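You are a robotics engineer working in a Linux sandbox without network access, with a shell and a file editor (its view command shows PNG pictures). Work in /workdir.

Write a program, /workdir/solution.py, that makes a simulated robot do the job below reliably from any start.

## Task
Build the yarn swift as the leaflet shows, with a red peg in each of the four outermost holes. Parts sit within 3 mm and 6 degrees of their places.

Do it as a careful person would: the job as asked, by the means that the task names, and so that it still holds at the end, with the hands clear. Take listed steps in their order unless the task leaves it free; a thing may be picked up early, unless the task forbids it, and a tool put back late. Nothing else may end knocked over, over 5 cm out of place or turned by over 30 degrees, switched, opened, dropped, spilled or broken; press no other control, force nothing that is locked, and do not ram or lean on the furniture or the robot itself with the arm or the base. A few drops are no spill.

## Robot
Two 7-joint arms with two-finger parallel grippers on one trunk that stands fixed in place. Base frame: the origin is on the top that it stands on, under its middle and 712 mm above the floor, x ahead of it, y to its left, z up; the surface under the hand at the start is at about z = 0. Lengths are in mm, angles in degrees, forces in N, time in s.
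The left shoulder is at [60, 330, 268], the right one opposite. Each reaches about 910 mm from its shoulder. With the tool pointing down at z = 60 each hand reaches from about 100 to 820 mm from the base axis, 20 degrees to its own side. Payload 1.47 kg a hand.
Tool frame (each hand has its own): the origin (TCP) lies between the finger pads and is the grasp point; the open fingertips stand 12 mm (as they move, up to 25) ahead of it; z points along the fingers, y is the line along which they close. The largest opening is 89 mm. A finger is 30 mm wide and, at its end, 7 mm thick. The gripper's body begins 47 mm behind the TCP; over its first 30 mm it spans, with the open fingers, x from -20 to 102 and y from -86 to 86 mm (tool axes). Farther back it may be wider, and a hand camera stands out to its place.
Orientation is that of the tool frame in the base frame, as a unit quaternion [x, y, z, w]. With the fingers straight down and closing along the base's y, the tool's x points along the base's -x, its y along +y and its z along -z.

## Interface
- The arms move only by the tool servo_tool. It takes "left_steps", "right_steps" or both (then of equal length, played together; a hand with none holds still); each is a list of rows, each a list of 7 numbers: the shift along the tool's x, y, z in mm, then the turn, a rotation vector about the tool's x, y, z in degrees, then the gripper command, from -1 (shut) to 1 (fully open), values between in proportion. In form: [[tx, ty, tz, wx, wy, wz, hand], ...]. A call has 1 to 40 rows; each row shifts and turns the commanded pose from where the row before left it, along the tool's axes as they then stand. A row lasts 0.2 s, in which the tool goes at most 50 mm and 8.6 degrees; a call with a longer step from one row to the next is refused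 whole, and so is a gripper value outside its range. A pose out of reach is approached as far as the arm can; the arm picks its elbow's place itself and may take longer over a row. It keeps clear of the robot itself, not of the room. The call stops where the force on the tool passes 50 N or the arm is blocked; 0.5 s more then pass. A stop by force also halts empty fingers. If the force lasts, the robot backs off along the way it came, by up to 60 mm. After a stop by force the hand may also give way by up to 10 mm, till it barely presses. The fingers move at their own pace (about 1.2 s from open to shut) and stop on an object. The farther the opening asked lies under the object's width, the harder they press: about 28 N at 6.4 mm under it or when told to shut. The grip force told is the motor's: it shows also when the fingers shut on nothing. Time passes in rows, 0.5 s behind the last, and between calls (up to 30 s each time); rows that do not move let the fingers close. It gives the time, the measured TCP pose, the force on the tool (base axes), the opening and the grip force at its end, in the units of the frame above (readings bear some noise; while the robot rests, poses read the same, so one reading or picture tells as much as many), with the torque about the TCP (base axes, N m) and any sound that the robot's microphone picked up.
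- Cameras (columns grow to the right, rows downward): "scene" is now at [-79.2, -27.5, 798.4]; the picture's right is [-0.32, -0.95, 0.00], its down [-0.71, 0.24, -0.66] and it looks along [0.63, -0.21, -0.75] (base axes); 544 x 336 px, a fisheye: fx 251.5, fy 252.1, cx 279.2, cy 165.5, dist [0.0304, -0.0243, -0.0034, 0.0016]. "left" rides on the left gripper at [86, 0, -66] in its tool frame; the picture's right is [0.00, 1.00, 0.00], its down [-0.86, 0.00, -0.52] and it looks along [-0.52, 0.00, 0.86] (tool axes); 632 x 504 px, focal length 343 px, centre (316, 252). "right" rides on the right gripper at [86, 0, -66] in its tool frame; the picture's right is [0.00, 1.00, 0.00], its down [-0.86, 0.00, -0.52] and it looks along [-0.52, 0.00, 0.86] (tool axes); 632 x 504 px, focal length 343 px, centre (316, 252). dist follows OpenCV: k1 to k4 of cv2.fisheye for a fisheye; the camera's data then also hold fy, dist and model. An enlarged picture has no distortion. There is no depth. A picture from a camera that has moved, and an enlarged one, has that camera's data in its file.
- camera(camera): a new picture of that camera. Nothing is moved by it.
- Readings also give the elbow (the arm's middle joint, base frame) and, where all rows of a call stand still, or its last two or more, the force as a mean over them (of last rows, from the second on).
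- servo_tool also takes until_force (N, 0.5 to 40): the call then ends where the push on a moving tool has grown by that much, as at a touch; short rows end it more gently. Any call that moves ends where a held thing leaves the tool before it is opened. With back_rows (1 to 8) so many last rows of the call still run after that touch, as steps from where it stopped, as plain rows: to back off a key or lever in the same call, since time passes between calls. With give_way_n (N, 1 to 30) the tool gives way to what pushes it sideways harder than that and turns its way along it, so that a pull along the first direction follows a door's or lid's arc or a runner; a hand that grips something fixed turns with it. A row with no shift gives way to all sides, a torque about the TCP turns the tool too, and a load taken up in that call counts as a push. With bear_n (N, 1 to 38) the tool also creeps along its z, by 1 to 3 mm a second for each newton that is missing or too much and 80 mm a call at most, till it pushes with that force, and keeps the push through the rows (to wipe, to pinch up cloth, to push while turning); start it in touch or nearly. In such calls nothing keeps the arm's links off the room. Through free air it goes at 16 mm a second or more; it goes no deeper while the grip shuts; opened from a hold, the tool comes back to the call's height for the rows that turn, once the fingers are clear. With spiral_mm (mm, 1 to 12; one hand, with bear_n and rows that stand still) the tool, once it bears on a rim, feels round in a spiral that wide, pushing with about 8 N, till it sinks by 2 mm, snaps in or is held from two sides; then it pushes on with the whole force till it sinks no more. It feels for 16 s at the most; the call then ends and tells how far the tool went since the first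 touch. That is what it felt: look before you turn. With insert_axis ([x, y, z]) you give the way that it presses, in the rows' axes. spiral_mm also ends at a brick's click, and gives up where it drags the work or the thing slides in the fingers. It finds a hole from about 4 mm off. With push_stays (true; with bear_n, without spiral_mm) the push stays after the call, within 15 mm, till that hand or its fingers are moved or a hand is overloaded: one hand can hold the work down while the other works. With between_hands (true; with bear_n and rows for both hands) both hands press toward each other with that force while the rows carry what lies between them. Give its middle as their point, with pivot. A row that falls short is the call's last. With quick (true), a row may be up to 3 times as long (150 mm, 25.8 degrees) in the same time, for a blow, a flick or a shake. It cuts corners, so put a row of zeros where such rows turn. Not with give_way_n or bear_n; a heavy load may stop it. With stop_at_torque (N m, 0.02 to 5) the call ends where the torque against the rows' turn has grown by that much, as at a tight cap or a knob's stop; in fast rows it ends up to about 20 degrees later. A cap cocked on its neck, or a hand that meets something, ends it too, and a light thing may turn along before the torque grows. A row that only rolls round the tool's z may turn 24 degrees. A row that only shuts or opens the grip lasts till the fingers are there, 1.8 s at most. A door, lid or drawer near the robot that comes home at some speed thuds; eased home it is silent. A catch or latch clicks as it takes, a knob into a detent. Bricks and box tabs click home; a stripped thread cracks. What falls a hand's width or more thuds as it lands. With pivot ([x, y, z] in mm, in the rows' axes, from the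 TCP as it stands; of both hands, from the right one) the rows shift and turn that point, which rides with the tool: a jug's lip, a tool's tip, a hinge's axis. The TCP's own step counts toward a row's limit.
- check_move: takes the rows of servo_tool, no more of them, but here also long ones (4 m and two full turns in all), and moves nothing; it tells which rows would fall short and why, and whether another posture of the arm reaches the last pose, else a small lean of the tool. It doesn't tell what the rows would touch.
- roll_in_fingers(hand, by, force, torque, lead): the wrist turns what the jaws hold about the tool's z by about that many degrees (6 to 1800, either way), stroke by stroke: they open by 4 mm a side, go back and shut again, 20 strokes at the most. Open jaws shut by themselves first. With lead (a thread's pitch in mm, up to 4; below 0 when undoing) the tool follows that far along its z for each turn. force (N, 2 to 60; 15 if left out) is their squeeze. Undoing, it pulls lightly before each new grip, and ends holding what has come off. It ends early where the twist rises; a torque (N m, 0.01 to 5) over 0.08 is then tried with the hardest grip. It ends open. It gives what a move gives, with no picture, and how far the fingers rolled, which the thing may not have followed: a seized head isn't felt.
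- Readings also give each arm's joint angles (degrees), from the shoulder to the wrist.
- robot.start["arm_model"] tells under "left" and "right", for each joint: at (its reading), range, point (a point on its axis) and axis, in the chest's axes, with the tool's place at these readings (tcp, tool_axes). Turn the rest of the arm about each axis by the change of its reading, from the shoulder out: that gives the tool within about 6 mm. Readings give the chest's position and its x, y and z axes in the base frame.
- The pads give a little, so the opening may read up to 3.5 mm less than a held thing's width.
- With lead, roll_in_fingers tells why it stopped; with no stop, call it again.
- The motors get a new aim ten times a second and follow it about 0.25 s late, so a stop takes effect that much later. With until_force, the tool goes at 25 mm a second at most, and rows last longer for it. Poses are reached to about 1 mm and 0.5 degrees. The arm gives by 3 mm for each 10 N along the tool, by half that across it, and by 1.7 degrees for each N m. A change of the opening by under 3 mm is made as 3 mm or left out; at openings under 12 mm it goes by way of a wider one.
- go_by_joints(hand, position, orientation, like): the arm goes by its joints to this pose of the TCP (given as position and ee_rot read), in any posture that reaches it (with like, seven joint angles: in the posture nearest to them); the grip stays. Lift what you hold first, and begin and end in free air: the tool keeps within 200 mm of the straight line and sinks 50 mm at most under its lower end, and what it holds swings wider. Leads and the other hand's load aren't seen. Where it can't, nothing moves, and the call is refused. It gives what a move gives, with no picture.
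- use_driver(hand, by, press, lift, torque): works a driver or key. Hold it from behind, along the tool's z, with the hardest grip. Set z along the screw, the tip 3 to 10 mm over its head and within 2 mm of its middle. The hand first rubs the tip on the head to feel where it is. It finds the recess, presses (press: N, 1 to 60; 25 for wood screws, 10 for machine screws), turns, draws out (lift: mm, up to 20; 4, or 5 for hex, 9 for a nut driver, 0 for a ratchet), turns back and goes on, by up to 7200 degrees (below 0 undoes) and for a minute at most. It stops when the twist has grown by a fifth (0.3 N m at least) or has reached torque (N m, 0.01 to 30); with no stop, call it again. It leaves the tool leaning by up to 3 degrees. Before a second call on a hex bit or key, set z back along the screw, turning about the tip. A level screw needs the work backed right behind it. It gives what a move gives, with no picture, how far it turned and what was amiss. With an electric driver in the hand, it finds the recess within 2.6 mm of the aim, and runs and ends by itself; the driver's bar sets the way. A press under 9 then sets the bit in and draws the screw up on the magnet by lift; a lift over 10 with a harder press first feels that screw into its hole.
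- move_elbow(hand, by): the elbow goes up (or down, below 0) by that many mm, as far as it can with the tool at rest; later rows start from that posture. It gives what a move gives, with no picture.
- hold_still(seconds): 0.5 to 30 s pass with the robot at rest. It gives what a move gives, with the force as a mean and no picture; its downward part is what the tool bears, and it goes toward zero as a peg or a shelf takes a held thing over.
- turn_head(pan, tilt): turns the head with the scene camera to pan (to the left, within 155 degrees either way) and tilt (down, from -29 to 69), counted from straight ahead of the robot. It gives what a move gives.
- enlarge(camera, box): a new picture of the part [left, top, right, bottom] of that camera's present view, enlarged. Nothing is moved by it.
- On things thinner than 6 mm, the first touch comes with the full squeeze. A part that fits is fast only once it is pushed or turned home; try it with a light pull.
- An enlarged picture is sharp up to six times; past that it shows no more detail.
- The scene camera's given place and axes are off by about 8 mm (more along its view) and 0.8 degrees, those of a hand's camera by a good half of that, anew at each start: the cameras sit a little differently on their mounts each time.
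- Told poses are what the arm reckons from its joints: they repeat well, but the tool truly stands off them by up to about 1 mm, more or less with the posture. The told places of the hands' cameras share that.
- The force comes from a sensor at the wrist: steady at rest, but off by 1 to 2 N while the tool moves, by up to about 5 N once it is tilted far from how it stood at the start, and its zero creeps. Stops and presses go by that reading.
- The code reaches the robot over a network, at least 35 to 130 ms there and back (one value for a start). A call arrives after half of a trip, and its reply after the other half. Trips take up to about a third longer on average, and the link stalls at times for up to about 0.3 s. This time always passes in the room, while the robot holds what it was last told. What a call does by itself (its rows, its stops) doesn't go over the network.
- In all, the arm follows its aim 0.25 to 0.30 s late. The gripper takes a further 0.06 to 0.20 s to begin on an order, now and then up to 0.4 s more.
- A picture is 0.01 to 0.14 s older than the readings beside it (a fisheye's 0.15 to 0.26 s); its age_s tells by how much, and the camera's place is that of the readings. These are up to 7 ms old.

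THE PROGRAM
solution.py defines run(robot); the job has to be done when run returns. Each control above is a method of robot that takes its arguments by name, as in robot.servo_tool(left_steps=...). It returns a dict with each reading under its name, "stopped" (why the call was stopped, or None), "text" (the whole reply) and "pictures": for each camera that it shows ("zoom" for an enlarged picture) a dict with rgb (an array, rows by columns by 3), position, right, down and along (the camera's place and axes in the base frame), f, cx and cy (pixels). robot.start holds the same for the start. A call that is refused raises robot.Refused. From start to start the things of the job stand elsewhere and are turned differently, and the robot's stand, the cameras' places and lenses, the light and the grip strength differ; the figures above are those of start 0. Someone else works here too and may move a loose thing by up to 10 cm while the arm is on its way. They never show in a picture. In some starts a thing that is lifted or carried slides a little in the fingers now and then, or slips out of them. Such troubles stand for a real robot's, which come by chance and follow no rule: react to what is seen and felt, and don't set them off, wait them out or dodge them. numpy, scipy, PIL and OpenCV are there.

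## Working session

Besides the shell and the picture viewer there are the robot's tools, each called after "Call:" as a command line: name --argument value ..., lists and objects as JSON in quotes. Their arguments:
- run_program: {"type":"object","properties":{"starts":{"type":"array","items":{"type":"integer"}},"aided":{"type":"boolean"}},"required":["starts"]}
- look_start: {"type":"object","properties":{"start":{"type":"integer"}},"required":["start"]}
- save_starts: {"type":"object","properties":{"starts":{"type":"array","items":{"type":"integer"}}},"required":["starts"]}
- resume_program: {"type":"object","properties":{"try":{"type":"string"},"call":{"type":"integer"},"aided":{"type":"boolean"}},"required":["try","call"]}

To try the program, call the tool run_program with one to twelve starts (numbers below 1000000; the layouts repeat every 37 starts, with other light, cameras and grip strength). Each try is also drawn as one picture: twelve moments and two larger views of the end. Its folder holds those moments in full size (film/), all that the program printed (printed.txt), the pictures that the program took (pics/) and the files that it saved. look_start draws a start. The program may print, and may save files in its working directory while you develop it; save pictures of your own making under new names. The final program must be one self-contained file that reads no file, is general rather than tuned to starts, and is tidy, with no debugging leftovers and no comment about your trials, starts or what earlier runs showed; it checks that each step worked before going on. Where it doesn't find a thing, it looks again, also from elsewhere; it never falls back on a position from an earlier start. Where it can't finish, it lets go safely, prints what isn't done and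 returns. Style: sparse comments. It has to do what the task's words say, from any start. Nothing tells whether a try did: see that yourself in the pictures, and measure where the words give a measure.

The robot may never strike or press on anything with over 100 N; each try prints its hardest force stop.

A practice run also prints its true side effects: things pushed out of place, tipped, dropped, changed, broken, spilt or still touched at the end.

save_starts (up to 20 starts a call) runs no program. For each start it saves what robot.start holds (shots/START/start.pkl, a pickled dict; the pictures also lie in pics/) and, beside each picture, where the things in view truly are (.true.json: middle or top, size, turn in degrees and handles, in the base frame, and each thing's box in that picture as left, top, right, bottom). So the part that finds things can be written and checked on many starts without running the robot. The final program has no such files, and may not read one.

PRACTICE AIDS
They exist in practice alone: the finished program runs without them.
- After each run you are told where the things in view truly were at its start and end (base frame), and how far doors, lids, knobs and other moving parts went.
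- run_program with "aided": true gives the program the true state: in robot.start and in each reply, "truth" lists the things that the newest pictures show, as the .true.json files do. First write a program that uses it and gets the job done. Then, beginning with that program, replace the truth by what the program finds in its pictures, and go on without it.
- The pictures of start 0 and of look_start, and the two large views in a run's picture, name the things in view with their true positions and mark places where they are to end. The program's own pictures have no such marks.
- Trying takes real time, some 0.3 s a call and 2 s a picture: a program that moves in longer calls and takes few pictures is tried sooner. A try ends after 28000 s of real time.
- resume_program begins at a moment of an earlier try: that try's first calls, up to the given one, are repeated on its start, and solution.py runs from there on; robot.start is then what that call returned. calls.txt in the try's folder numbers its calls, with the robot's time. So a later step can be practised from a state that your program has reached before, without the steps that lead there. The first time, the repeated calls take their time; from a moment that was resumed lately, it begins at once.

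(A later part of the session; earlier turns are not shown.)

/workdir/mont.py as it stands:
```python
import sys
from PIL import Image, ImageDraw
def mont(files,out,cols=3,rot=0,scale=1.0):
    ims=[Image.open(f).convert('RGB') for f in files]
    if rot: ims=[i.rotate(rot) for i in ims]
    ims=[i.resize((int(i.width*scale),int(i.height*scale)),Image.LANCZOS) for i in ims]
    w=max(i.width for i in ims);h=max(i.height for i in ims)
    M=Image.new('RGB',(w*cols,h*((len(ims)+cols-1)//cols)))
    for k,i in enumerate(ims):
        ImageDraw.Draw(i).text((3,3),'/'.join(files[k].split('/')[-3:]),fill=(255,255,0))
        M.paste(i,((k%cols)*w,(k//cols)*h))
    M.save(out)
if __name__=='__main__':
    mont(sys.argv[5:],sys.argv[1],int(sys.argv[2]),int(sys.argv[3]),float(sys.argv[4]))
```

View /workdir/pics/a.png

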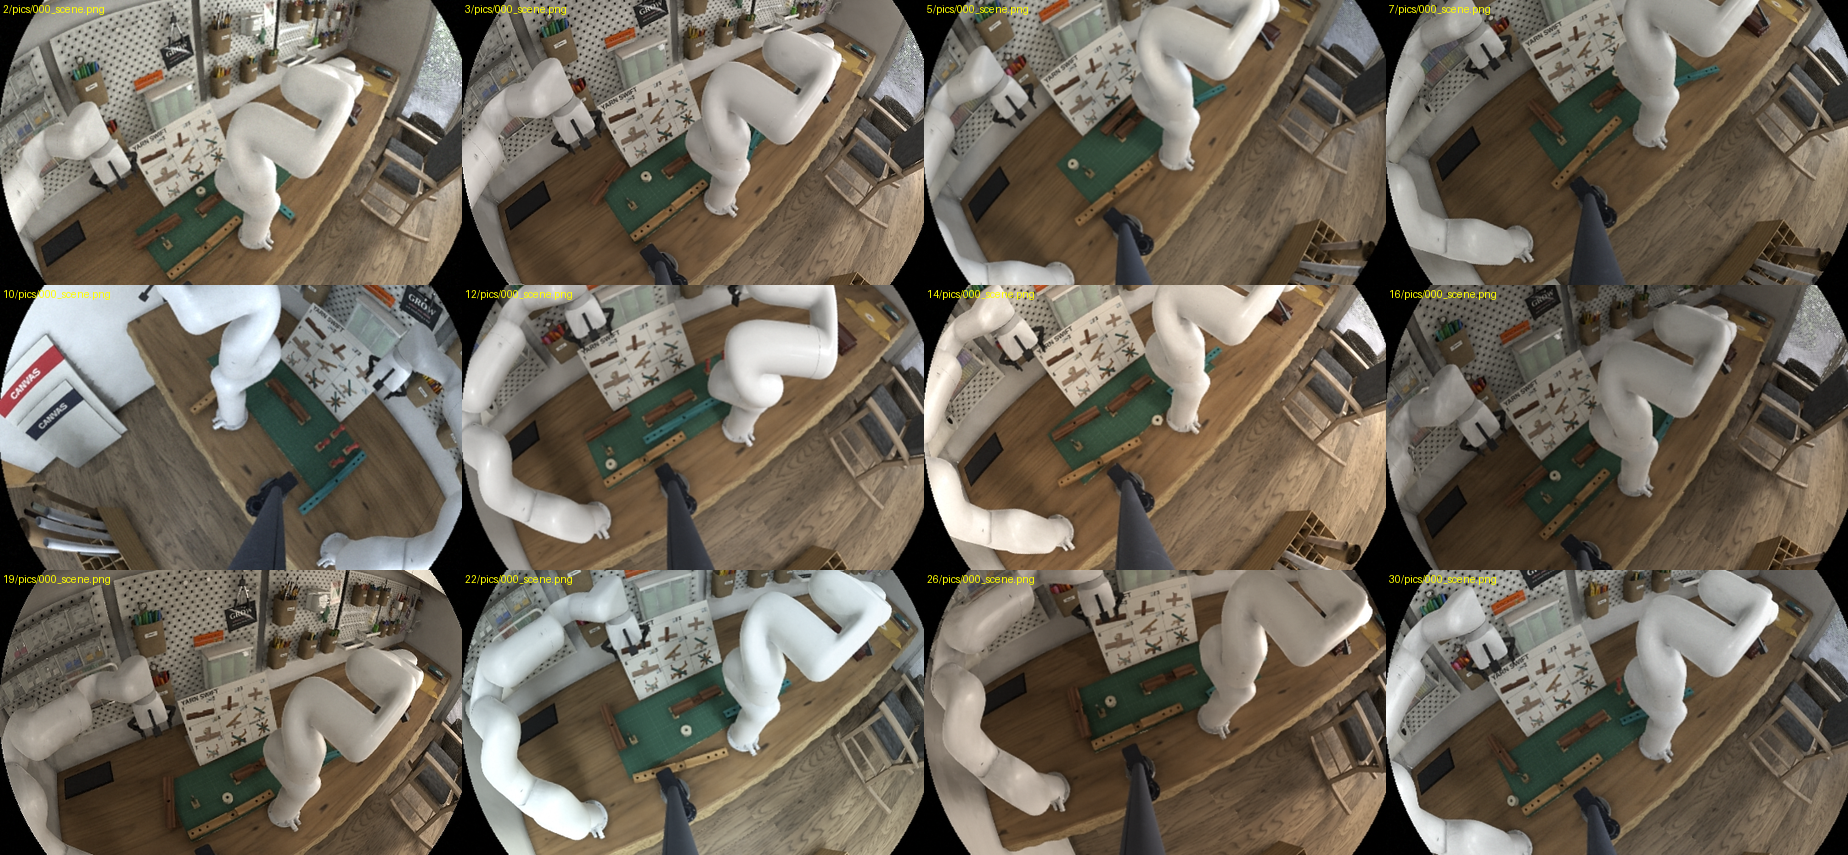

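View /workdir/pics/b.png

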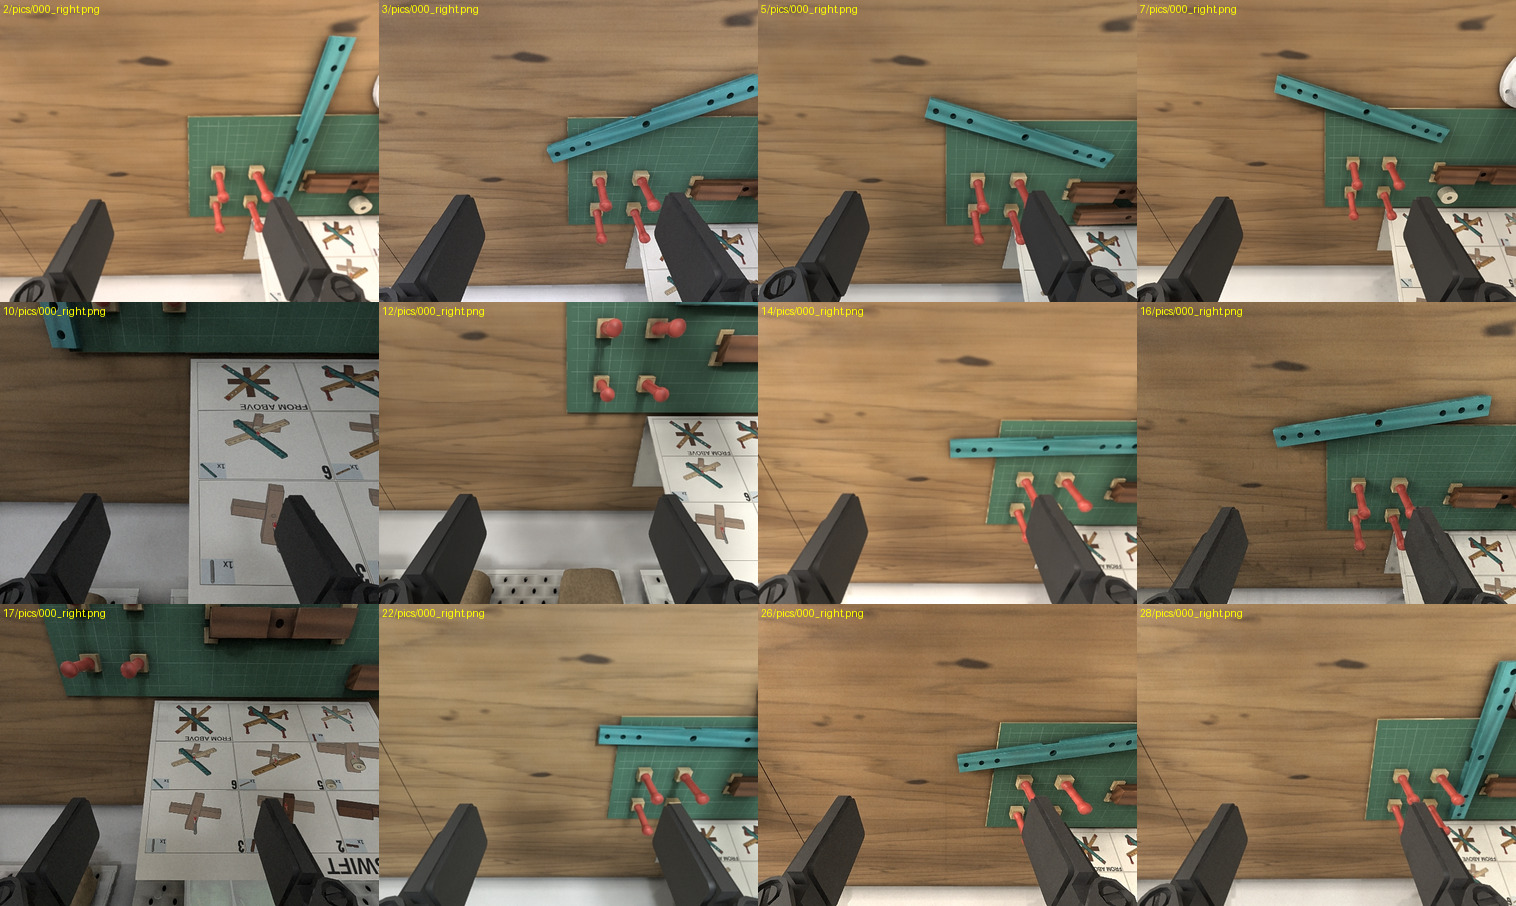

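```bash
mkdir -p /workdir/dev; cd /workdir; cat > dev/mini.py <<'E'
import numpy as np, pickle
from scipy.spatial.transform import Rotation as Rot
LOG=open('log.txt','w')
def log(*a):
    print(*a,file=LOG,flush=True)
def down(yaw, pitch=0.0, roll=0.0):
    "tool x (camera side) points along yaw"
    return Rot.from_euler('z',yaw,degrees=True).as_matrix()@np.diag([1.,-1,-1])@Rot.from_euler('y',pitch,degrees=True).as_matrix()@Rot.from_euler('x',roll,degrees=True).as_matrix()
class Bot:
    def __init__(s,robot):
        s.r=robot; s.last=robot.start; s.g={'left':1.,'right':1.}
    def pose(s,h):
        return np.array(s.last[h+'_position']),Rot.from_quat(s.last[h+'_ee_rot']).as_matrix()
    def rows(s,h,p,R,step=40,turn=7):
        p0,R0=s.pose(h)
        if R is None: R=R0
        w=Rot.from_matrix(R0.T@R).as_rotvec(degrees=True); d=np.array(p)-p0
        n=int(max(1,np.ceil(np.linalg.norm(d)/step),np.ceil(np.linalg.norm(w)/turn)))
        out=[]
        for i in range(n):
            Ri=R0@Rot.from_rotvec(w*i/n,degrees=True).as_matrix()
            out.append([float(v) for v in (*(Ri.T@d/n),*(w/n),s.g[h])])
        return out
    def show(s,h,tag=''):
        r=s.last
        log(tag,r['t'],h,r[h+'_position'],r[h+'_ee_rot'],'F',r[h+'_contact_force'],'T',r[h+'_torque'],'open',r[h+'_opening'],r[h+'_gripper_force'],r[h+'_joint angles'],r['stopped'],{k:v for k,v in r.items() if not k.startswith(('left_','right_','chest','head')) and k not in('t','text','truth','pictures','stopped')})
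    def move(s,h,p,R=None,step=40,**kw):
        rows=s.rows(h,p,R,step)
        for i in range(0,len(rows),40):
            s.last=s.r.servo_tool(**{h+'_steps':rows[i:i+40]},**kw)
        s.show(h,'move %s'%np.round(p,1))
        return s.last
    def grip(s,h,mm):
        s.g[h]=float(np.clip(mm/89*2-1,-1,1))
        s.last=s.r.servo_tool(**{h+'_steps':[[0,0,0,0,0,0,s.g[h]]]})
        s.show(h,'grip %s'%mm)
    def go(s,h,p,R,**kw):
        try:
            s.last=s.r.go_by_joints(hand=h,position=[float(v) for v in p],orientation=[float(v) for v in Rot.from_matrix(R).as_quat()],**kw)
            s.show(h,'go'); return True
        except s.r.Refused as e:
            log('refused',p,e); return False
    def pic(s,h):
        return s.r.camera(camera=h)['pictures'][h]
    def zoom(s,cam,p,X,half):
        u,v = proj(p,X)
        u=np.clip(u,half*1.25,632-half*1.25); v=np.clip(v,half,504-half)
        return s.r.enlarge(camera=cam, box=[int(u-half),int(v-half),int(u+half),int(v+half)])['pictures']['zoom']
def proj(p, X):
    d = np.array(X,float)-p['position']
    return np.array([p['cx']+p['f']*d@p['right']/(d@p['along']), p['cy']+p['f']*d@p['down']/(d@p['along'])])
E
cat dev/mini.py > solution.py; cat >> solution.py <<'E'
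def run(robot):
    b=Bot(robot)
    # start 12: board at y=-150
    b.move('left',[330,-27,300],down(180))
    b.move('left',[300,-150,120],down(180))
    p=b.pic('left')
    for X in ([285,-150,24],[285,-40,24],[209,-173,24],[209,-20,24]): b.zoom('left',p,X,70)
    b.move('left',[200,45,130],down(180))
    p=b.pic('left')
    for X in ([150,45,24],[205,167,28],[255,150,50]): b.zoom('left',p,X,70)
    b.move('left',[255,150,160],down(180))
    b.grip('left',40)
    p=b.pic('left'); b.zoom('left',p,[255,150,50],70)
    b.move('left',[255,150,88],down(180))
    b.pic('left')
    b.grip('left',0)
    b.pic('left')
    b.move('left',[255,150,200],down(180),step=15)
    p=b.pic('left'); b.zoom('left',p,[255,150,160],90)
    b.move('right',[345,-465,200],down(180))
    b.grip('right',50)
    p=b.pic('right'); b.zoom('right',p,[345,-465,50],60)
    b.move('right',[345,-465,75],down(180))
    b.pic('right')
    b.grip('right',0)
    b.move('right',[345,-465,200],down(180),step=15)
    p=b.pic('right'); b.zoom('right',p,[345,-465,160],90)
    b.move('right',[300,-250,200],down(180))
    b.move('left',[300,0,220],down(90,-59))
    p=b.pic('left'); b.zoom('left',p,[300,-250,180],60); b.zoom('left',p,[300,-250,260],150)
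    b.move('right',[300,-250,200],down(-90))
    p=b.pic('left'); b.zoom('left',p,[300,-250,180],60); b.zoom('left',p,[300,-250,260],150)
    b.move('left',[300,0,200],down(180))
    b.move('right',[300,-250,220],down(-90,-59))
    p=b.pic('right'); b.zoom('right',p,[300,0,170],60)
    r=robot.check_move(right_steps=b.rows('right',[168,-283,130],down(0),step=100))
    log(r['text']); log({k:v for k,v in r.items() if k not in ('text','truth')})
E
```

```text
(no output)
```

Call:
run_program --starts '[12]' --aided true

```text
start 12: the program ran to its end; ended at 37 s after 47 calls; force stops 0; side effects: swift peg3 is still touched; picture: runs/006_start12/film.png
truly, at the start (base frame, mm): swift cross foot middle [365.0, 110.0, 18.0], turned -90.0 degrees; swift spindle middle [255.0, 150.0, 50.0], turned -90.0 degrees; swift collar middle [205.0, 167.0, 17.0], turned 67.0 degrees; plain swift arm middle [150.0, 45.0, 15.0], turned -90.0 degrees; teal swift arm middle [209.0, -173.0, 15.0], turned -91.0 degrees; swift peg middle [255.0, -380.0, 53.0], turned -90.0 degrees; swift peg middle [255.0, -465.0, 53.0], turned -90.0 degrees; swift peg middle [345.0, -380.0, 53.0], turned -90.0 degrees; swift peg middle [345.0, -465.0, 53.0], turned -90.0 degrees; felt pen middle [612.0, 76.0, 298.0], turned 56.0 degrees; twine roll middle [623.0, -133.0, 322.0], turned -90.0 degrees; felt pen middle [612.0, 105.0, 302.0], turned 50.0 degrees; felt pen middle [629.0, 87.0, 295.0], turned -165.0 degrees; felt pen middle [625.0, 101.0, 298.0], turned -103.0 degrees; felt pen middle [612.0, 120.0, 302.0], turned -99.0 degrees; twine roll middle [623.0, -133.0, 246.0], turned -90.0 degrees
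truly, at the end (base frame, mm): swift cross foot middle [365.0, 110.0, 18.0], turned -90.0 degrees; swift spindle middle [256.0, 150.0, 50.0], turned -76.0 degrees; swift collar middle [205.0, 167.0, 17.0], turned 67.0 degrees; plain swift arm middle [150.0, 45.0, 15.0], turned -90.0 degrees; teal swift arm middle [209.0, -173.0, 15.0], turned -91.0 degrees; swift peg middle [255.0, -380.0, 53.0], turned -90.0 degrees; swift peg middle [255.0, -465.0, 53.0], turned -90.0 degrees; swift peg middle [345.0, -380.0, 53.0], turned -90.0 degrees; swift peg middle [300.0, -237.0, 212.0], turned 0.0 degrees; swift bottom foot middle [285.0, -150.0, 18.0], turned -90.0 degrees; swift project board middle [265.0, -150.0, 14.0], turned -90.0 degrees; yarn swift leaflet middle [510.0, -150.0, 133.0], turned -90.0 degrees; twine roll middle [623.0, -261.0, 246.0], turned -90.0 degrees; twine roll middle [623.0, -197.0, 246.0], turned -90.0 degrees; big clear tub middle [623.0, -197.0, 296.0], turned -90.0 degrees; felt pen middle [612.0, 76.0, 298.0], turned 56.0 degrees
```

```bash
cd /workdir; d=$(ls -d runs/*|tail -1); cat $d/log.txt; ls $d/pics/*.png | xargs -n1 basename | tr '\n' ' '
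```

```text
move [330 -27 300] 1.4 left [329.5, -26.4, 299.2] [0.0, 1.0, -0.001, 0.001] F [0.2, 0.0, -0.2] T [-0.01, 0.03, 0.0] open 88.9 0.1 [42.2, -6.5, 10.2, 112.3, 1.1, 74.0, -128.0] None {"left joints allow a turn about the tool's z of": [40.0, -300.0]}
move [ 300 -150  120] 3.1 left [300.4, -150.8, 120.4] [0.0, 1.0, 0.001, 0.0] F [0.2, -0.1, 0.2] T [-0.01, 0.04, -0.01] open 88.9 0.1 [49.2, 20.5, 15.6, 109.7, -7.0, 50.7, -111.7] None {"left joints allow a turn about the tool's z of": [90.0, -330.0]}
move [200  45 130] 5.3 left [199.9, 45.8, 129.6] [0.0, 1.0, -0.001, 0.0] F [-0.3, -0.4, 0.1] T [0.05, -0.04, 0.01] open 88.9 0.1 [50.3, -22.2, 13.8, 155.8, 7.3, 45.9, -121.9] None {"left joints allow a turn about the tool's z of": [60.0, -340.0]}
move [255 150 160] 7.0 left [254.8, 150.2, 160.8] [0.0, 1.0, -0.001, -0.001] F [-0.3, -0.3, 0.4] T [0.03, -0.05, 0.0] open 88.9 0.1 [42.4, -38.2, 0.2, 161.5, 0.3, 56.6, -137.6] None {"left joints allow a turn about the tool's z of": [100.0, -360.0]}
grip 40 8.6 left [254.8, 150.1, 160.8] [0.0, 1.0, -0.001, 0.0] F [-0.4, -0.2, 0.3] T [0.02, -0.05, 0.0] open 40.0 0.0 [42.4, -38.1, 0.3, 161.5, 0.3, 56.6, -137.6] None {"left joints allow a turn about the tool's z of": [100.0, -360.0]}
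move [255 150  88] 9.8 left [255.0, 150.0, 86.9] [0.0, 1.0, 0.001, -0.002] F [0.3, -0.3, 0.0] T [0.04, 0.04, -0.01] open 40.0 0.0 [42.7, -26.6, 0.0, 168.0, 0.1, 38.8, -137.4] None {"left joints allow a turn about the tool's z of": [80.0, -360.0]}
grip 0 11.2 left [255.2, 149.7, 88.4] [0.0, 1.0, 0.001, -0.002] F [0.5, -0.5, 0.3] T [0.06, 0.04, -0.01] open 12.1 23.6 [42.7, -26.7, 0.0, 167.9, 0.1, 39.1, -137.4] None {"left joints allow a turn about the tool's z of": [80.0, -360.0]}
move [255 150 200] 13.5 left [254.7, 150.4, 199.6] [0.0, 1.0, 0.001, -0.002] F [-0.3, -0.5, -0.1] T [0.06, -0.04, -0.02] open 9.9 0.2 [43.1, -41.1, -0.4, 156.5, -0.2, 64.8, -137.1] None {"left joints allow a turn about the tool's z of": [110.0, -360.0], 'heard': 'thud'}
move [ 345 -465  200] 14.1 right [340.0, -523.8, 344.6] [0.0, 1.0, 0.0, -0.001] F [-0.3, 0.5, -0.6] T [-0.07, -0.05, 0.01] open 88.9 0.0 [-55.3, -27.9, 15.6, 123.0, 7.2, 84.1, 137.9] stopped in row 1 (left hand): the held thing left the tool; the commanded pose is now the measured one {"right joints allow a turn about the tool's z of": [110.0, -360.0], 'stopped in row 1 (left hand)': 'the held thing left the tool; the commanded pose is now the measured one'}
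grip 50 15.6 right [340.0, -523.7, 344.9] [0.0, 1.0, -0.001, 0.0] F [-0.2, 0.3, -0.1] T [-0.05, -0.03, 0.0] open 49.9 0.1 [-55.2, -28.0, 15.6, 123.0, 7.2, 84.1, 137.9] None {"right joints allow a turn about the tool's z of": [110.0, -360.0]}
move [ 345 -465   75] 17.7 right [343.9, -464.3, 75.0] [0.001, 1.0, 0.0, -0.002] F [-0.2, 0.4, -0.2] T [-0.04, -0.02, 0.01] open 49.9 0.1 [-51.0, -14.3, 27.7, 159.3, 11.7, 34.2, 146.3] None {"right joints allow a turn about the tool's z of": [70.0, -340.0]}
grip 0 19.1 right [343.8, -464.0, 75.4] [0.001, 1.0, -0.001, -0.001] F [-0.1, 0.4, 0.3] T [-0.06, -0.02, 0.0] open 22.0 22.6 [-50.8, -14.6, 27.6, 159.4, 11.9, 34.1, 146.2] None {"right joints allow a turn about the tool's z of": [70.0, -340.0]}
move [ 345 -465  200] 21.5 right [345.7, -465.7, 199.3] [0.001, 1.0, -0.001, 0.0] F [-0.1, 0.0, -0.4] T [0.0, -0.02, 0.0] open 22.0 22.5 [-49.0, -31.0, 21.7, 148.5, 12.5, 61.3, 143.8] None {"right joints allow a turn about the tool's z of": [80.0, -360.0]}
move [ 300 -250  200] 23.5 right [298.7, -250.0, 200.9] [0.001, 1.0, 0.002, 0.0] F [0.1, -0.2, 0.0] T [0.05, 0.0, 0.01] open 18.7 23.0 [-29.1, -58.4, 39.0, 156.0, 33.5, 78.0, 166.2] None {"right joints allow a turn about the tool's z of": [20.0, -360.0]}
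move [300   0 220] 27.2 left [297.9, 7.3, 218.7] [0.592, 0.655, -0.332, 0.333] F [-0.1, -0.2, -0.2] T [-0.03, 0.02, 0.04] open 0.0 18.5 [108.1, -95.5, -84.1, 160.2, -87.7, 41.1, -175.3] None {'left hand out of reach, approached as far as the arm can': 'row 15 (row 15: joint 7 at its end (1 is at the shoulder); short by 8.0 mm and 6.0 degrees)', "left joints allow a turn about the tool's z of": [0.0, -360.0]}
move [ 300 -250  200] 30.5 right [300.2, -250.3, 199.5] [0.708, -0.707, -0.001, 0.0] F [-0.3, 0.0, 0.0] T [0.01, -0.04, 0.0] open 18.7 23.1 [-7.7, -47.9, 22.8, 157.6, 18.1, 69.1, 91.2] None {"right joints allow a turn about the tool's z of": [110.0, -350.0]}
move [300   0 200] 34.2 left [300.7, 0.1, 200.6] [-0.003, 1.0, -0.002, 0.0] F [-0.1, -0.2, 0.2] T [0.01, -0.03, 0.0] open 0.0 18.5 [142.1, -51.5, -71.5, 128.4, -49.2, 78.7, -86.8] None {"left joints allow a turn about the tool's z of": [100.0, -290.0]}
move [ 300 -250  220] 36.6 right [299.5, -250.8, 220.1] [0.616, -0.614, -0.35, -0.349] F [0.1, 1.7, -1.3] T [0.03, 0.03, -0.01] open 18.7 22.8 [-5.0, -32.8, -22.2, 159.9, 42.0, 81.7, 50.3] None {"right joints allow a turn about the tool's z of": [130.0, -300.0]}
right hand would fall short: row 15 (row 15: the arm would meet the robot's body; short by 10.0 mm and 7.0 degrees; no clear posture reaches the last pose from here; it does with the tool turned by [-15.0, 0.0, 0.0] degrees about the base axes)
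{'stopped': None, 'right hand would fall short': "row 15 (row 15: the arm would meet the robot's body; short by 10.0 mm and 7.0 degrees; no clear posture reaches the last pose from here; it does with the tool turned by [-15.0, 0.0, 0.0] degrees about the base axes)", 'pictures': {}}
000_left.png 000_right.png 000_scene.png 003_left.png 004_zoom.png 005_zoom.png 006_zoom.png 007_zoom.png 010_left.png 011_zoom.png 012_zoom.png 013_zoom.png 016_left.png 017_zoom.png 019_left.png 022_left.png 024_left.png 025_zoom.png 028_right.png 029_zoom.png 032_right.png 035_right.png 036_zoom.png 040_left.png 041_zoom.png 042_zoom.png 045_left.png 046_zoom.png 047_zoom.png 051_right.png 052_zoom.png 
```

```bash
cd /workdir; d=runs/006_start12/pics; python3 mont.py pics/a.png 3 0 1 $d/00[345]*.png $d/01[1237]*.png $d/019*.png $d/022*.png; python3 mont.py pics/b.png 3 0 1 $d/029*.png $d/03[25]*.png $d/04[012]*.png $d/04[567]*.png
```

```text
(no output)
```

View /workdir/pics/a.png

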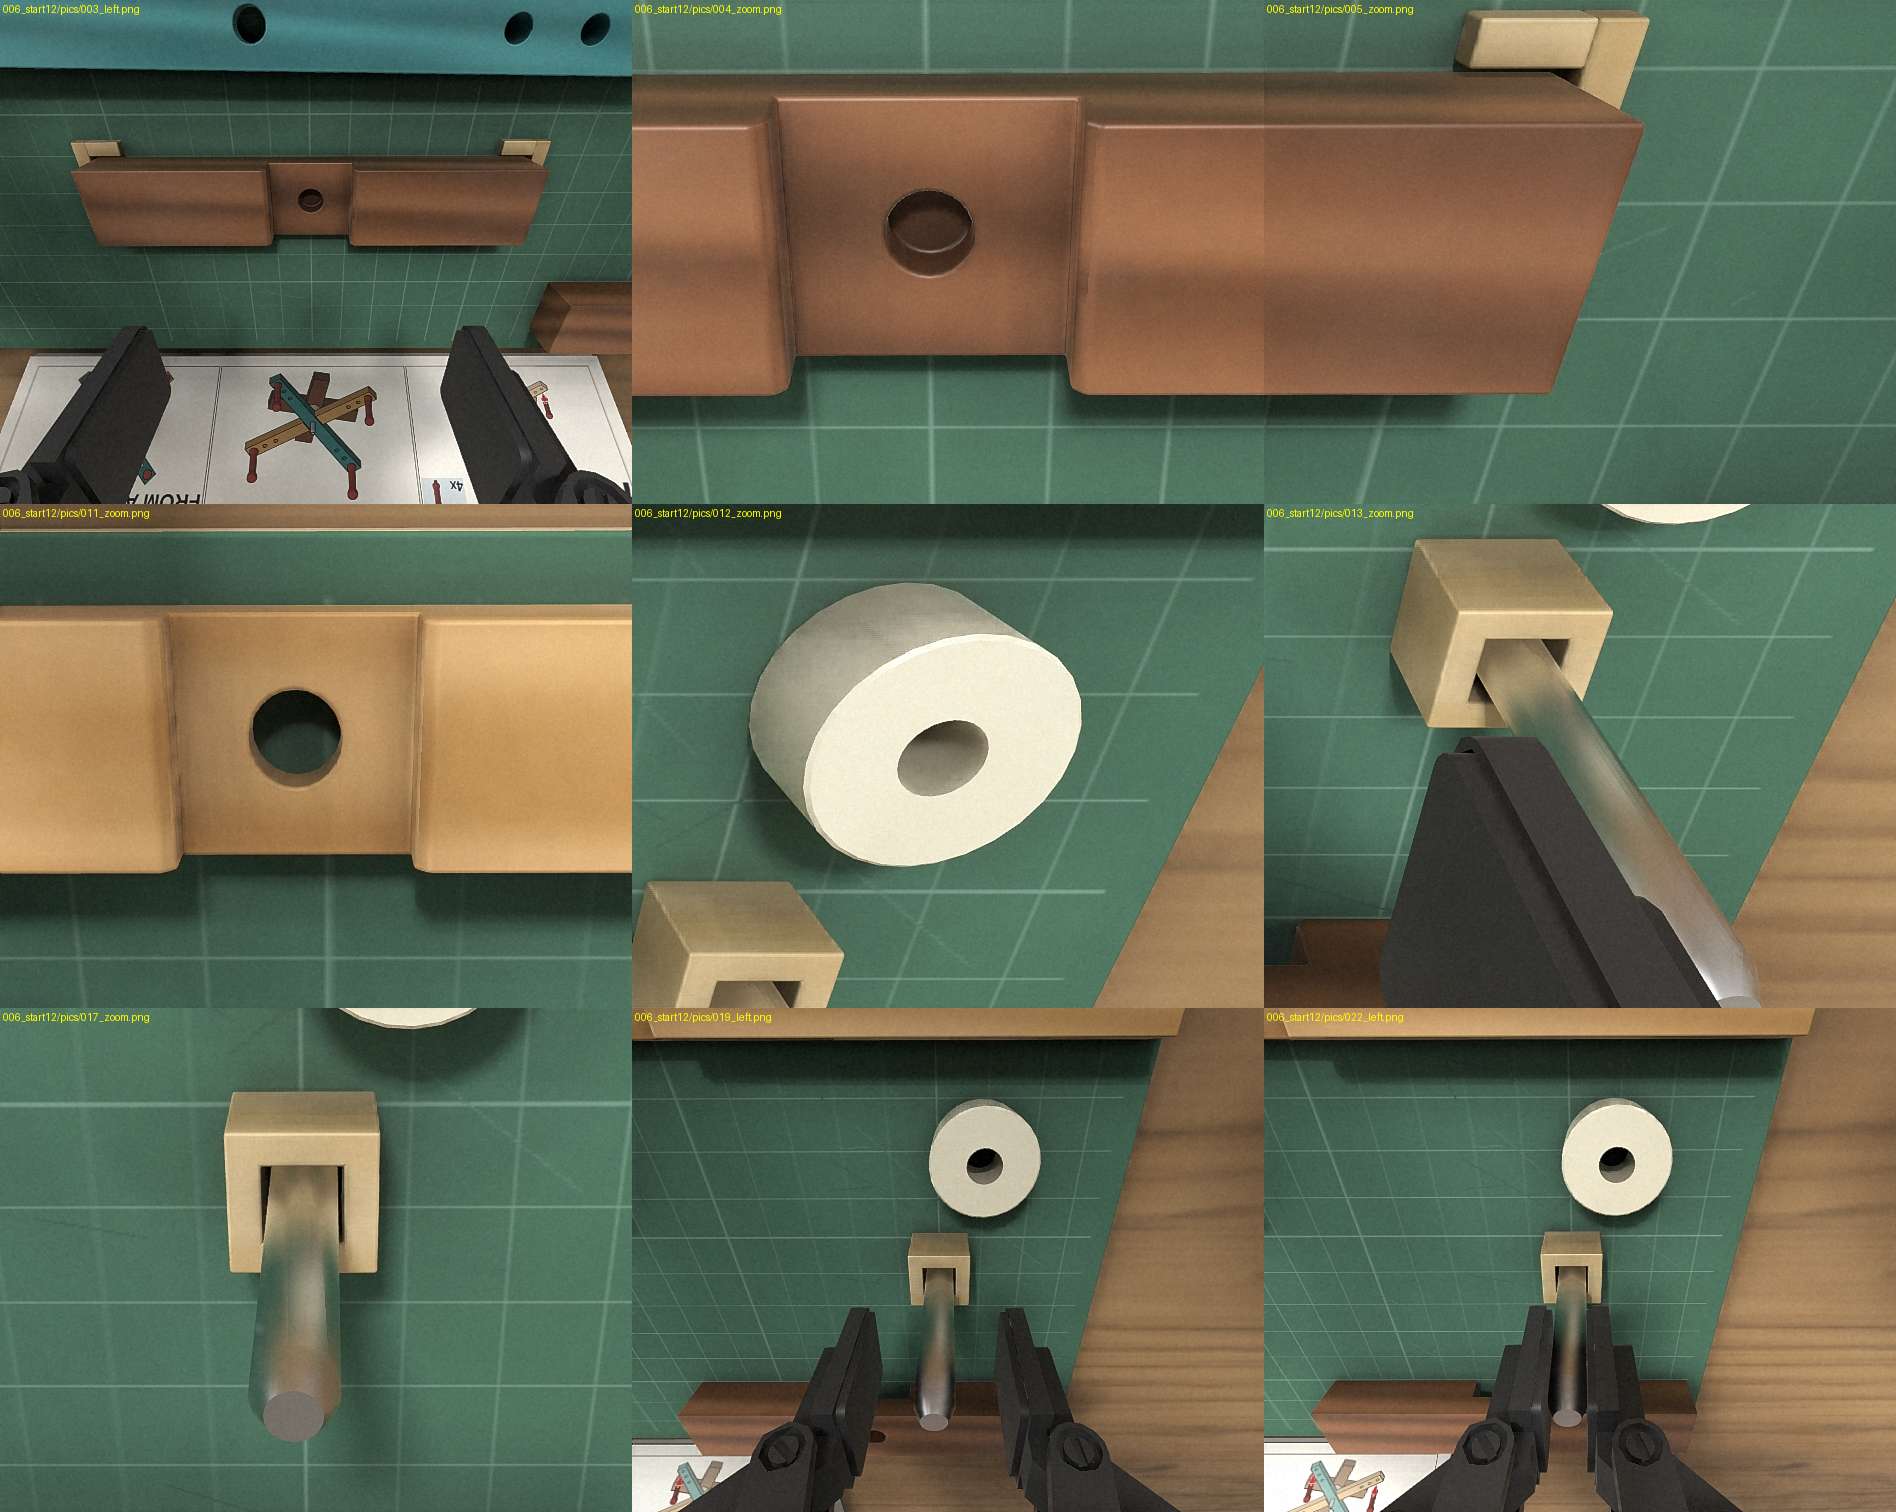

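View /workdir/pics/b.png

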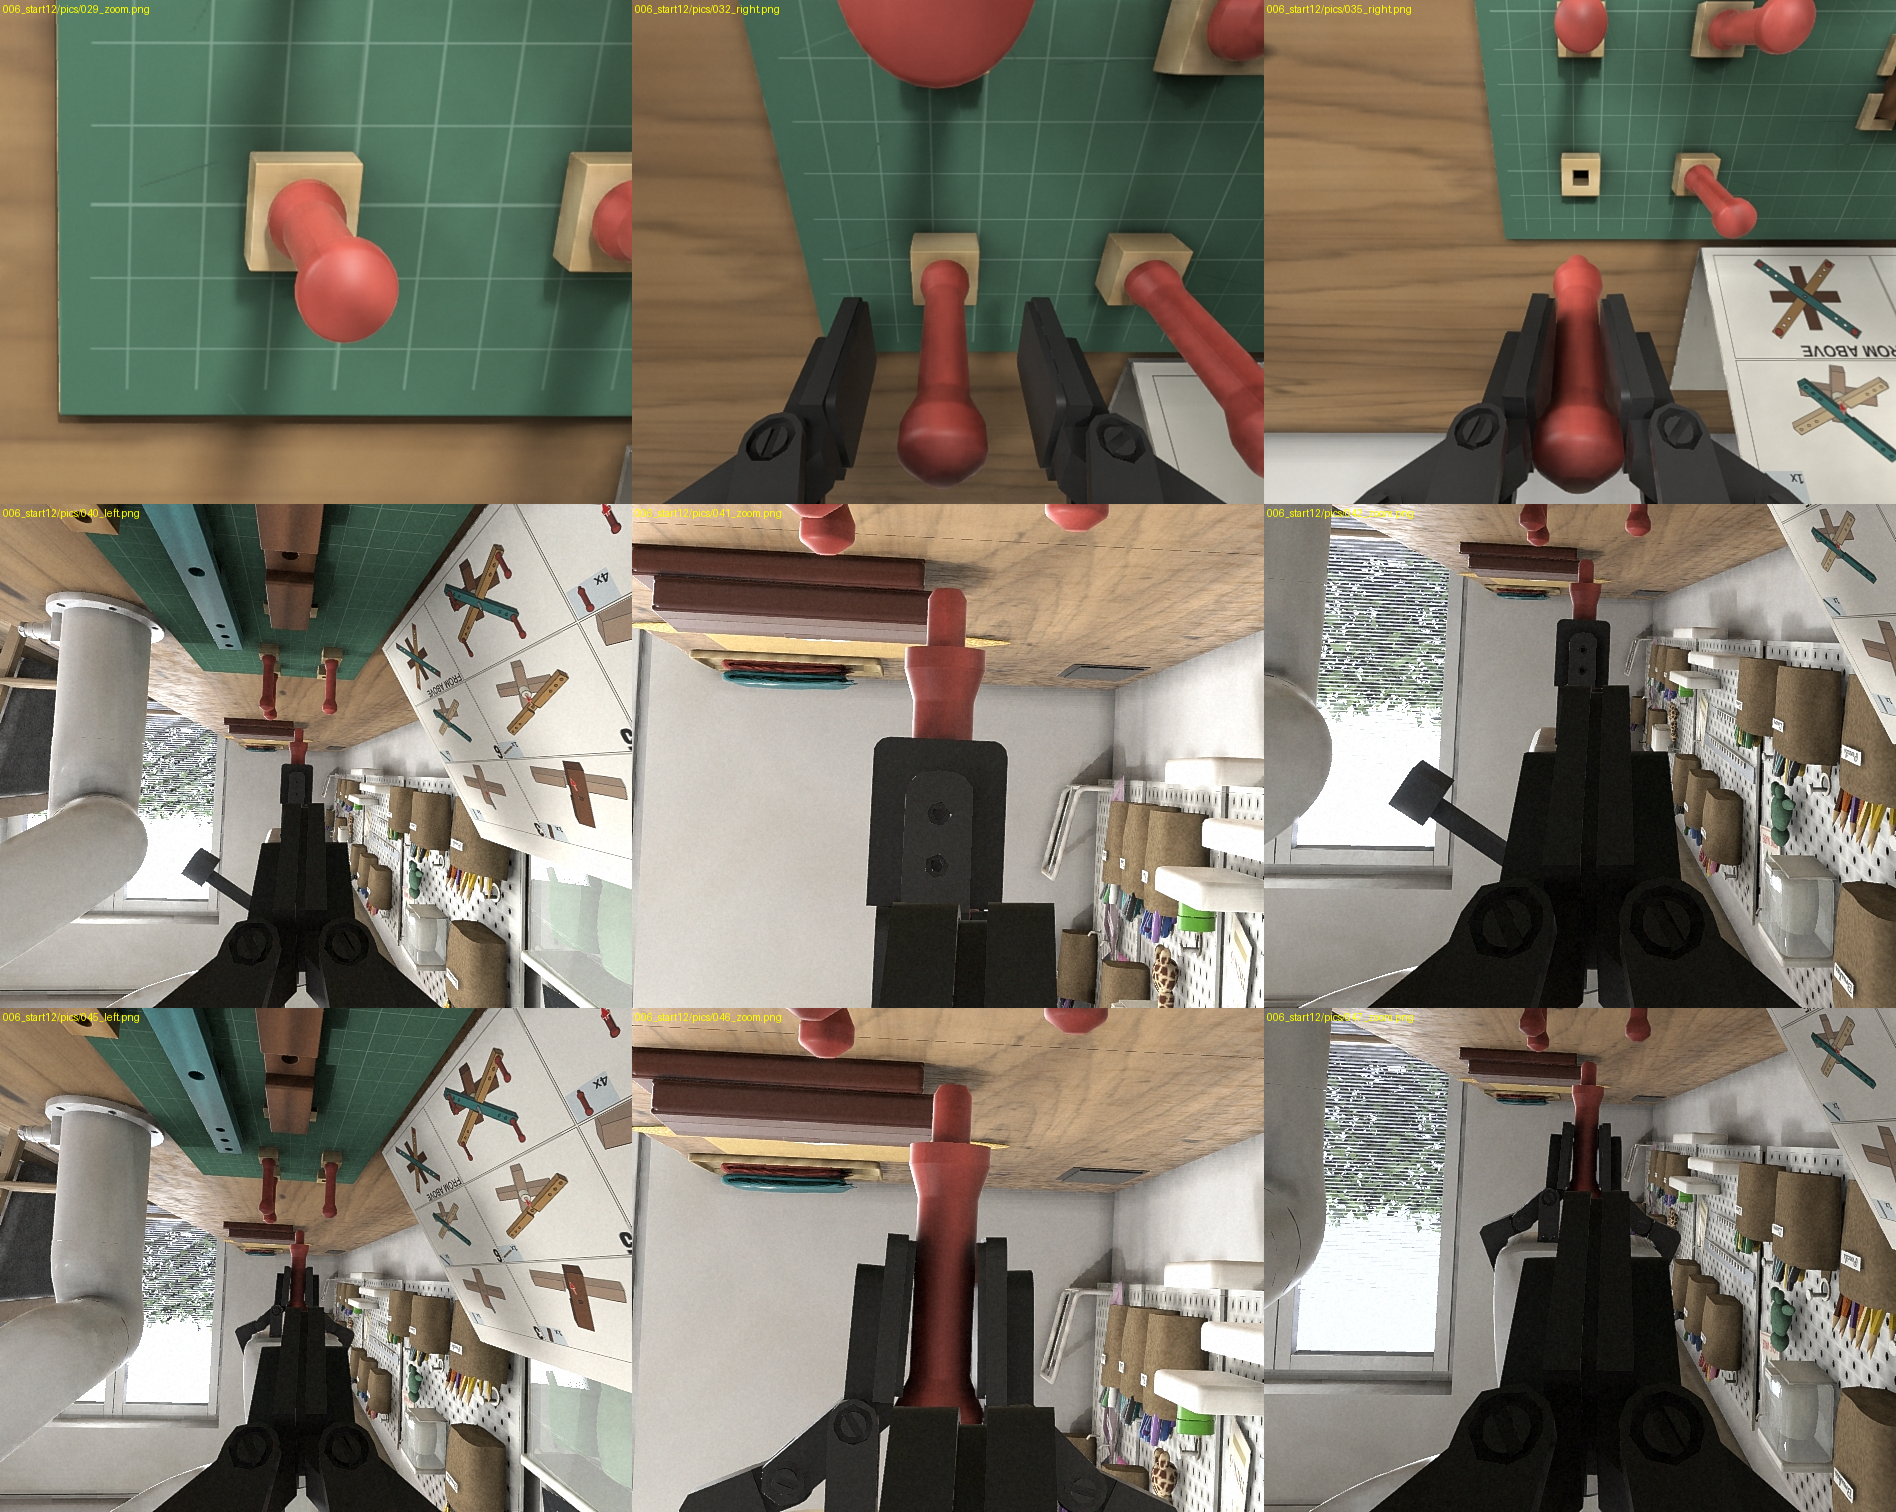

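```bash
cd /workdir; cat >> dev/mini.py <<'E'
BASE={'left':np.array([60.,330]),'right':np.array([60.,-330])}
def wrap(a): return (a+180)%360-180
def polar(h,p,R):
    d=p[:2]-BASE[h]; az=np.degrees(np.arctan2(d[1],d[0]))
    return np.array([az,np.hypot(*d),p[2],wrap(np.degrees(np.arctan2(R[1,0],R[0,0]))-az)])
def unpolar(h,q):
    a=np.radians(q[0]); return np.array([*(BASE[h]+q[1]*np.array([np.cos(a),np.sin(a)])),q[2]]),down(q[0]+q[3])
def arc(b,h,q1):
    p,R=b.pose(h); q0=polar(h,p,R); q1=np.array(q1,float); d=q1-q0
    n=int(np.ceil(max(1,abs(d[0]+d[3])/7.5,np.linalg.norm([np.radians(d[0])*max(q0[1],q1[1]),d[1],d[2]])/40)))
    rows=[]
    for i in range(1,n+1):
        p1,R1=unpolar(h,q0+d*i/n)
        rows.append([float(v) for v in (*(R.T@(p1-p)),*Rot.from_matrix(R.T@R1).as_rotvec(degrees=True),b.g[h])]); p,R=p1,R1
    rows+=[[0,0,0,0,0,0,b.g[h]]]*2
    for i in range(0,len(rows),40):
        b.last=b.r.servo_tool(**{h+'_steps':rows[i:i+40]})
    b.show(h,'arc %s'%np.round(p,1))
def at(h,x,y,z,psi):
    q=polar(h,np.array([x,y,z],float),np.eye(3)); q[3]=psi; return q
E
cat dev/mini.py > solution.py; cat >> solution.py <<'E'
import time
def run(robot):
    b=Bot(robot); D=[]
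    def snap(h,tag=''):
        t=time.time(); r=robot.camera(camera=h); log('pic time',time.time()-t, list(r.keys()))
        D.append(dict(cam=h,tag=tag,pic=r['pictures'][h],truth=r.get('truth'),state={k:v for k,v in b.last.items() if k not in('pictures','truth','text')})); return r['pictures'][h]
    def zoom(h,p,X,half,tag):
        z=b.zoom(h,p,X,half); D.append(dict(cam=h,tag=tag,pic=z,zoom=True,state={k:v for k,v in b.last.items() if k not in('pictures','truth','text')}))
    yb=-400
    for pan,tilt in ((80,40),(170-20,50),(-100,40),(0,68)):
        b.last=robot.turn_head(pan=pan,tilt=tilt); robot.hold_still(seconds=0.5); snap('scene')
    arc(b,'left',[10,300,300,0])
    for x,y,z,psi in ((330,yb-280,330,30),(380,yb,330,0),(330,yb+280,330,-30),(300,yb+200,150,-100),(300,yb+200,150,0),(300,yb+200,150,100)):
        arc(b,'right',at('right',x,y,z,psi)); p=snap('right','cal')
    zoom('right',p,[255,-100,30],150,'z')
    for i in range(3):
        b.last=robot.hold_still(seconds=0.5); b.show('right')
    for i in range(3):
        b.last=robot.servo_tool(right_steps=[[0,0,0,0,0,0,1]]); b.show('right')
    for i in range(3):
        b.last=robot.servo_tool(right_steps=[[0.3,0,0,0,0,0,1]]); b.show('right')
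    t=time.time(); r=robot.check_move(right_steps=b.rows('right',[285,-600,130],down(0),step=100)); log(r, time.time()-t)
    arc(b,'right',at('right',255,-100,160,0)); b.grip('right',40)
    b.move('right',[255,-100,88]); b.grip('right',0); b.move('right',[255,-100,160],step=15)
    arc(b,'right',at('right',300,-100,160,-44))
    arc(b,'left',at('left',300,200,250,110))
    b.move('left',[300,200,230],down(90,-45)); p=snap('left','grip'); zoom('left',p,[300,-100,110],55,'spindle');zoom('left',p,[300,-100,240],130,'g')
    arc(b,'right',at('right',300,-100,160,-134)); p=snap('left','grip');zoom('left',p,[300,-100,240],130,'g')
    b.move('right',[300,-200,100]); b.move('right',[300,-200,85],down(-90,30)); b.grip('right',89); b.move('right',[300,-200,160]); b.move('right',[300,-100,160],down(-90))
    p=snap('left','grip');zoom('left',p,[300,-100,240],130,'g')
    snap('right','lying')
    arc(b,'right',at('right',330,-200,330,0)); snap('right','lying')
    pickle.dump(D,open('data.pkl','wb'))
E
```

```text
(no output)
```

Call:
run_program --starts '[0]' --aided true

```text
start 0: the program ran to its end; ended at 85 s after 60 calls; force stops 0; side effects: none; picture: runs/007_start0/film.png
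truly, at the start (base frame, mm): swift cross foot middle [365.0, -140.0, 18.0], turned -90.0 degrees; swift collar middle [223.0, -325.0, 17.0], turned -18.0 degrees; plain swift arm middle [150.0, -205.0, 15.0], turned -90.0 degrees; teal swift arm middle [150.0, -595.0, 15.0], turned -90.0 degrees; swift peg middle [255.0, -630.0, 53.0], turned -90.0 degrees; swift peg middle [255.0, -715.0, 53.0], turned -90.0 degrees; swift peg middle [345.0, -630.0, 53.0], turned -90.0 degrees; swift peg middle [345.0, -715.0, 53.0], turned -90.0 degrees; jute pouch middle [635.0, -143.0, 310.0], turned -90.0 degrees; sealed crayon case middle [625.0, 87.0, 422.0], turned -90.0 degrees; twine roll middle [624.0, -383.0, 322.0], turned -90.0 degrees; twine roll middle [624.0, -383.0, 246.0], turned -90.0 degrees; paper towel roll middle [590.0, 383.0, 302.0], turned 90.0 degrees; yarn swift leaflet middle [510.0, -400.0, 133.0], turned -90.0 degrees
truly, at the end (base frame, mm): swift cross foot middle [365.0, -140.0, 18.0], turned -90.0 degrees; swift spindle middle [300.0, -184.0, 12.0], turned -179.0 degrees; swift collar middle [223.0, -325.0, 17.0], turned -19.0 degrees; plain swift arm middle [150.0, -205.0, 15.0], turned -90.0 degrees; teal swift arm middle [150.0, -595.0, 15.0], turned -90.0 degrees; swift peg middle [255.0, -630.0, 53.0], turned -90.0 degrees; swift peg middle [255.0, -715.0, 53.0], turned -90.0 degrees; swift peg middle [345.0, -630.0, 53.0], turned -90.0 degrees; swift peg middle [345.0, -715.0, 53.0], turned -90.0 degrees; felt pen middle [612.0, -174.0, 298.0], turned 56.0 degrees; felt pen middle [612.0, -145.0, 302.0], turned 50.0 degrees; felt pen middle [612.0, -130.0, 302.0], turned -99.0 degrees; felt pen middle [613.0, -114.0, 298.0], turned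 -100.0 degrees; felt pen middle [629.0, -163.0, 295.0], turned -165.0 degrees; felt pen middle [623.0, -107.0, 298.0], turned 55.0 degrees; jute pouch middle [635.0, -143.0, 310.0], turned -90.0 degrees
truly, parts that move: middle desk unit top drawer slides from 0 (shut) to 313 (open) mm: 0 at the start, 0 to 0 on the way, 0 at the end; left socket flap turns from 0 (shut) to 95 (open) degrees: -0 at the start, -0 to -0 on the way, -0 at the end
```

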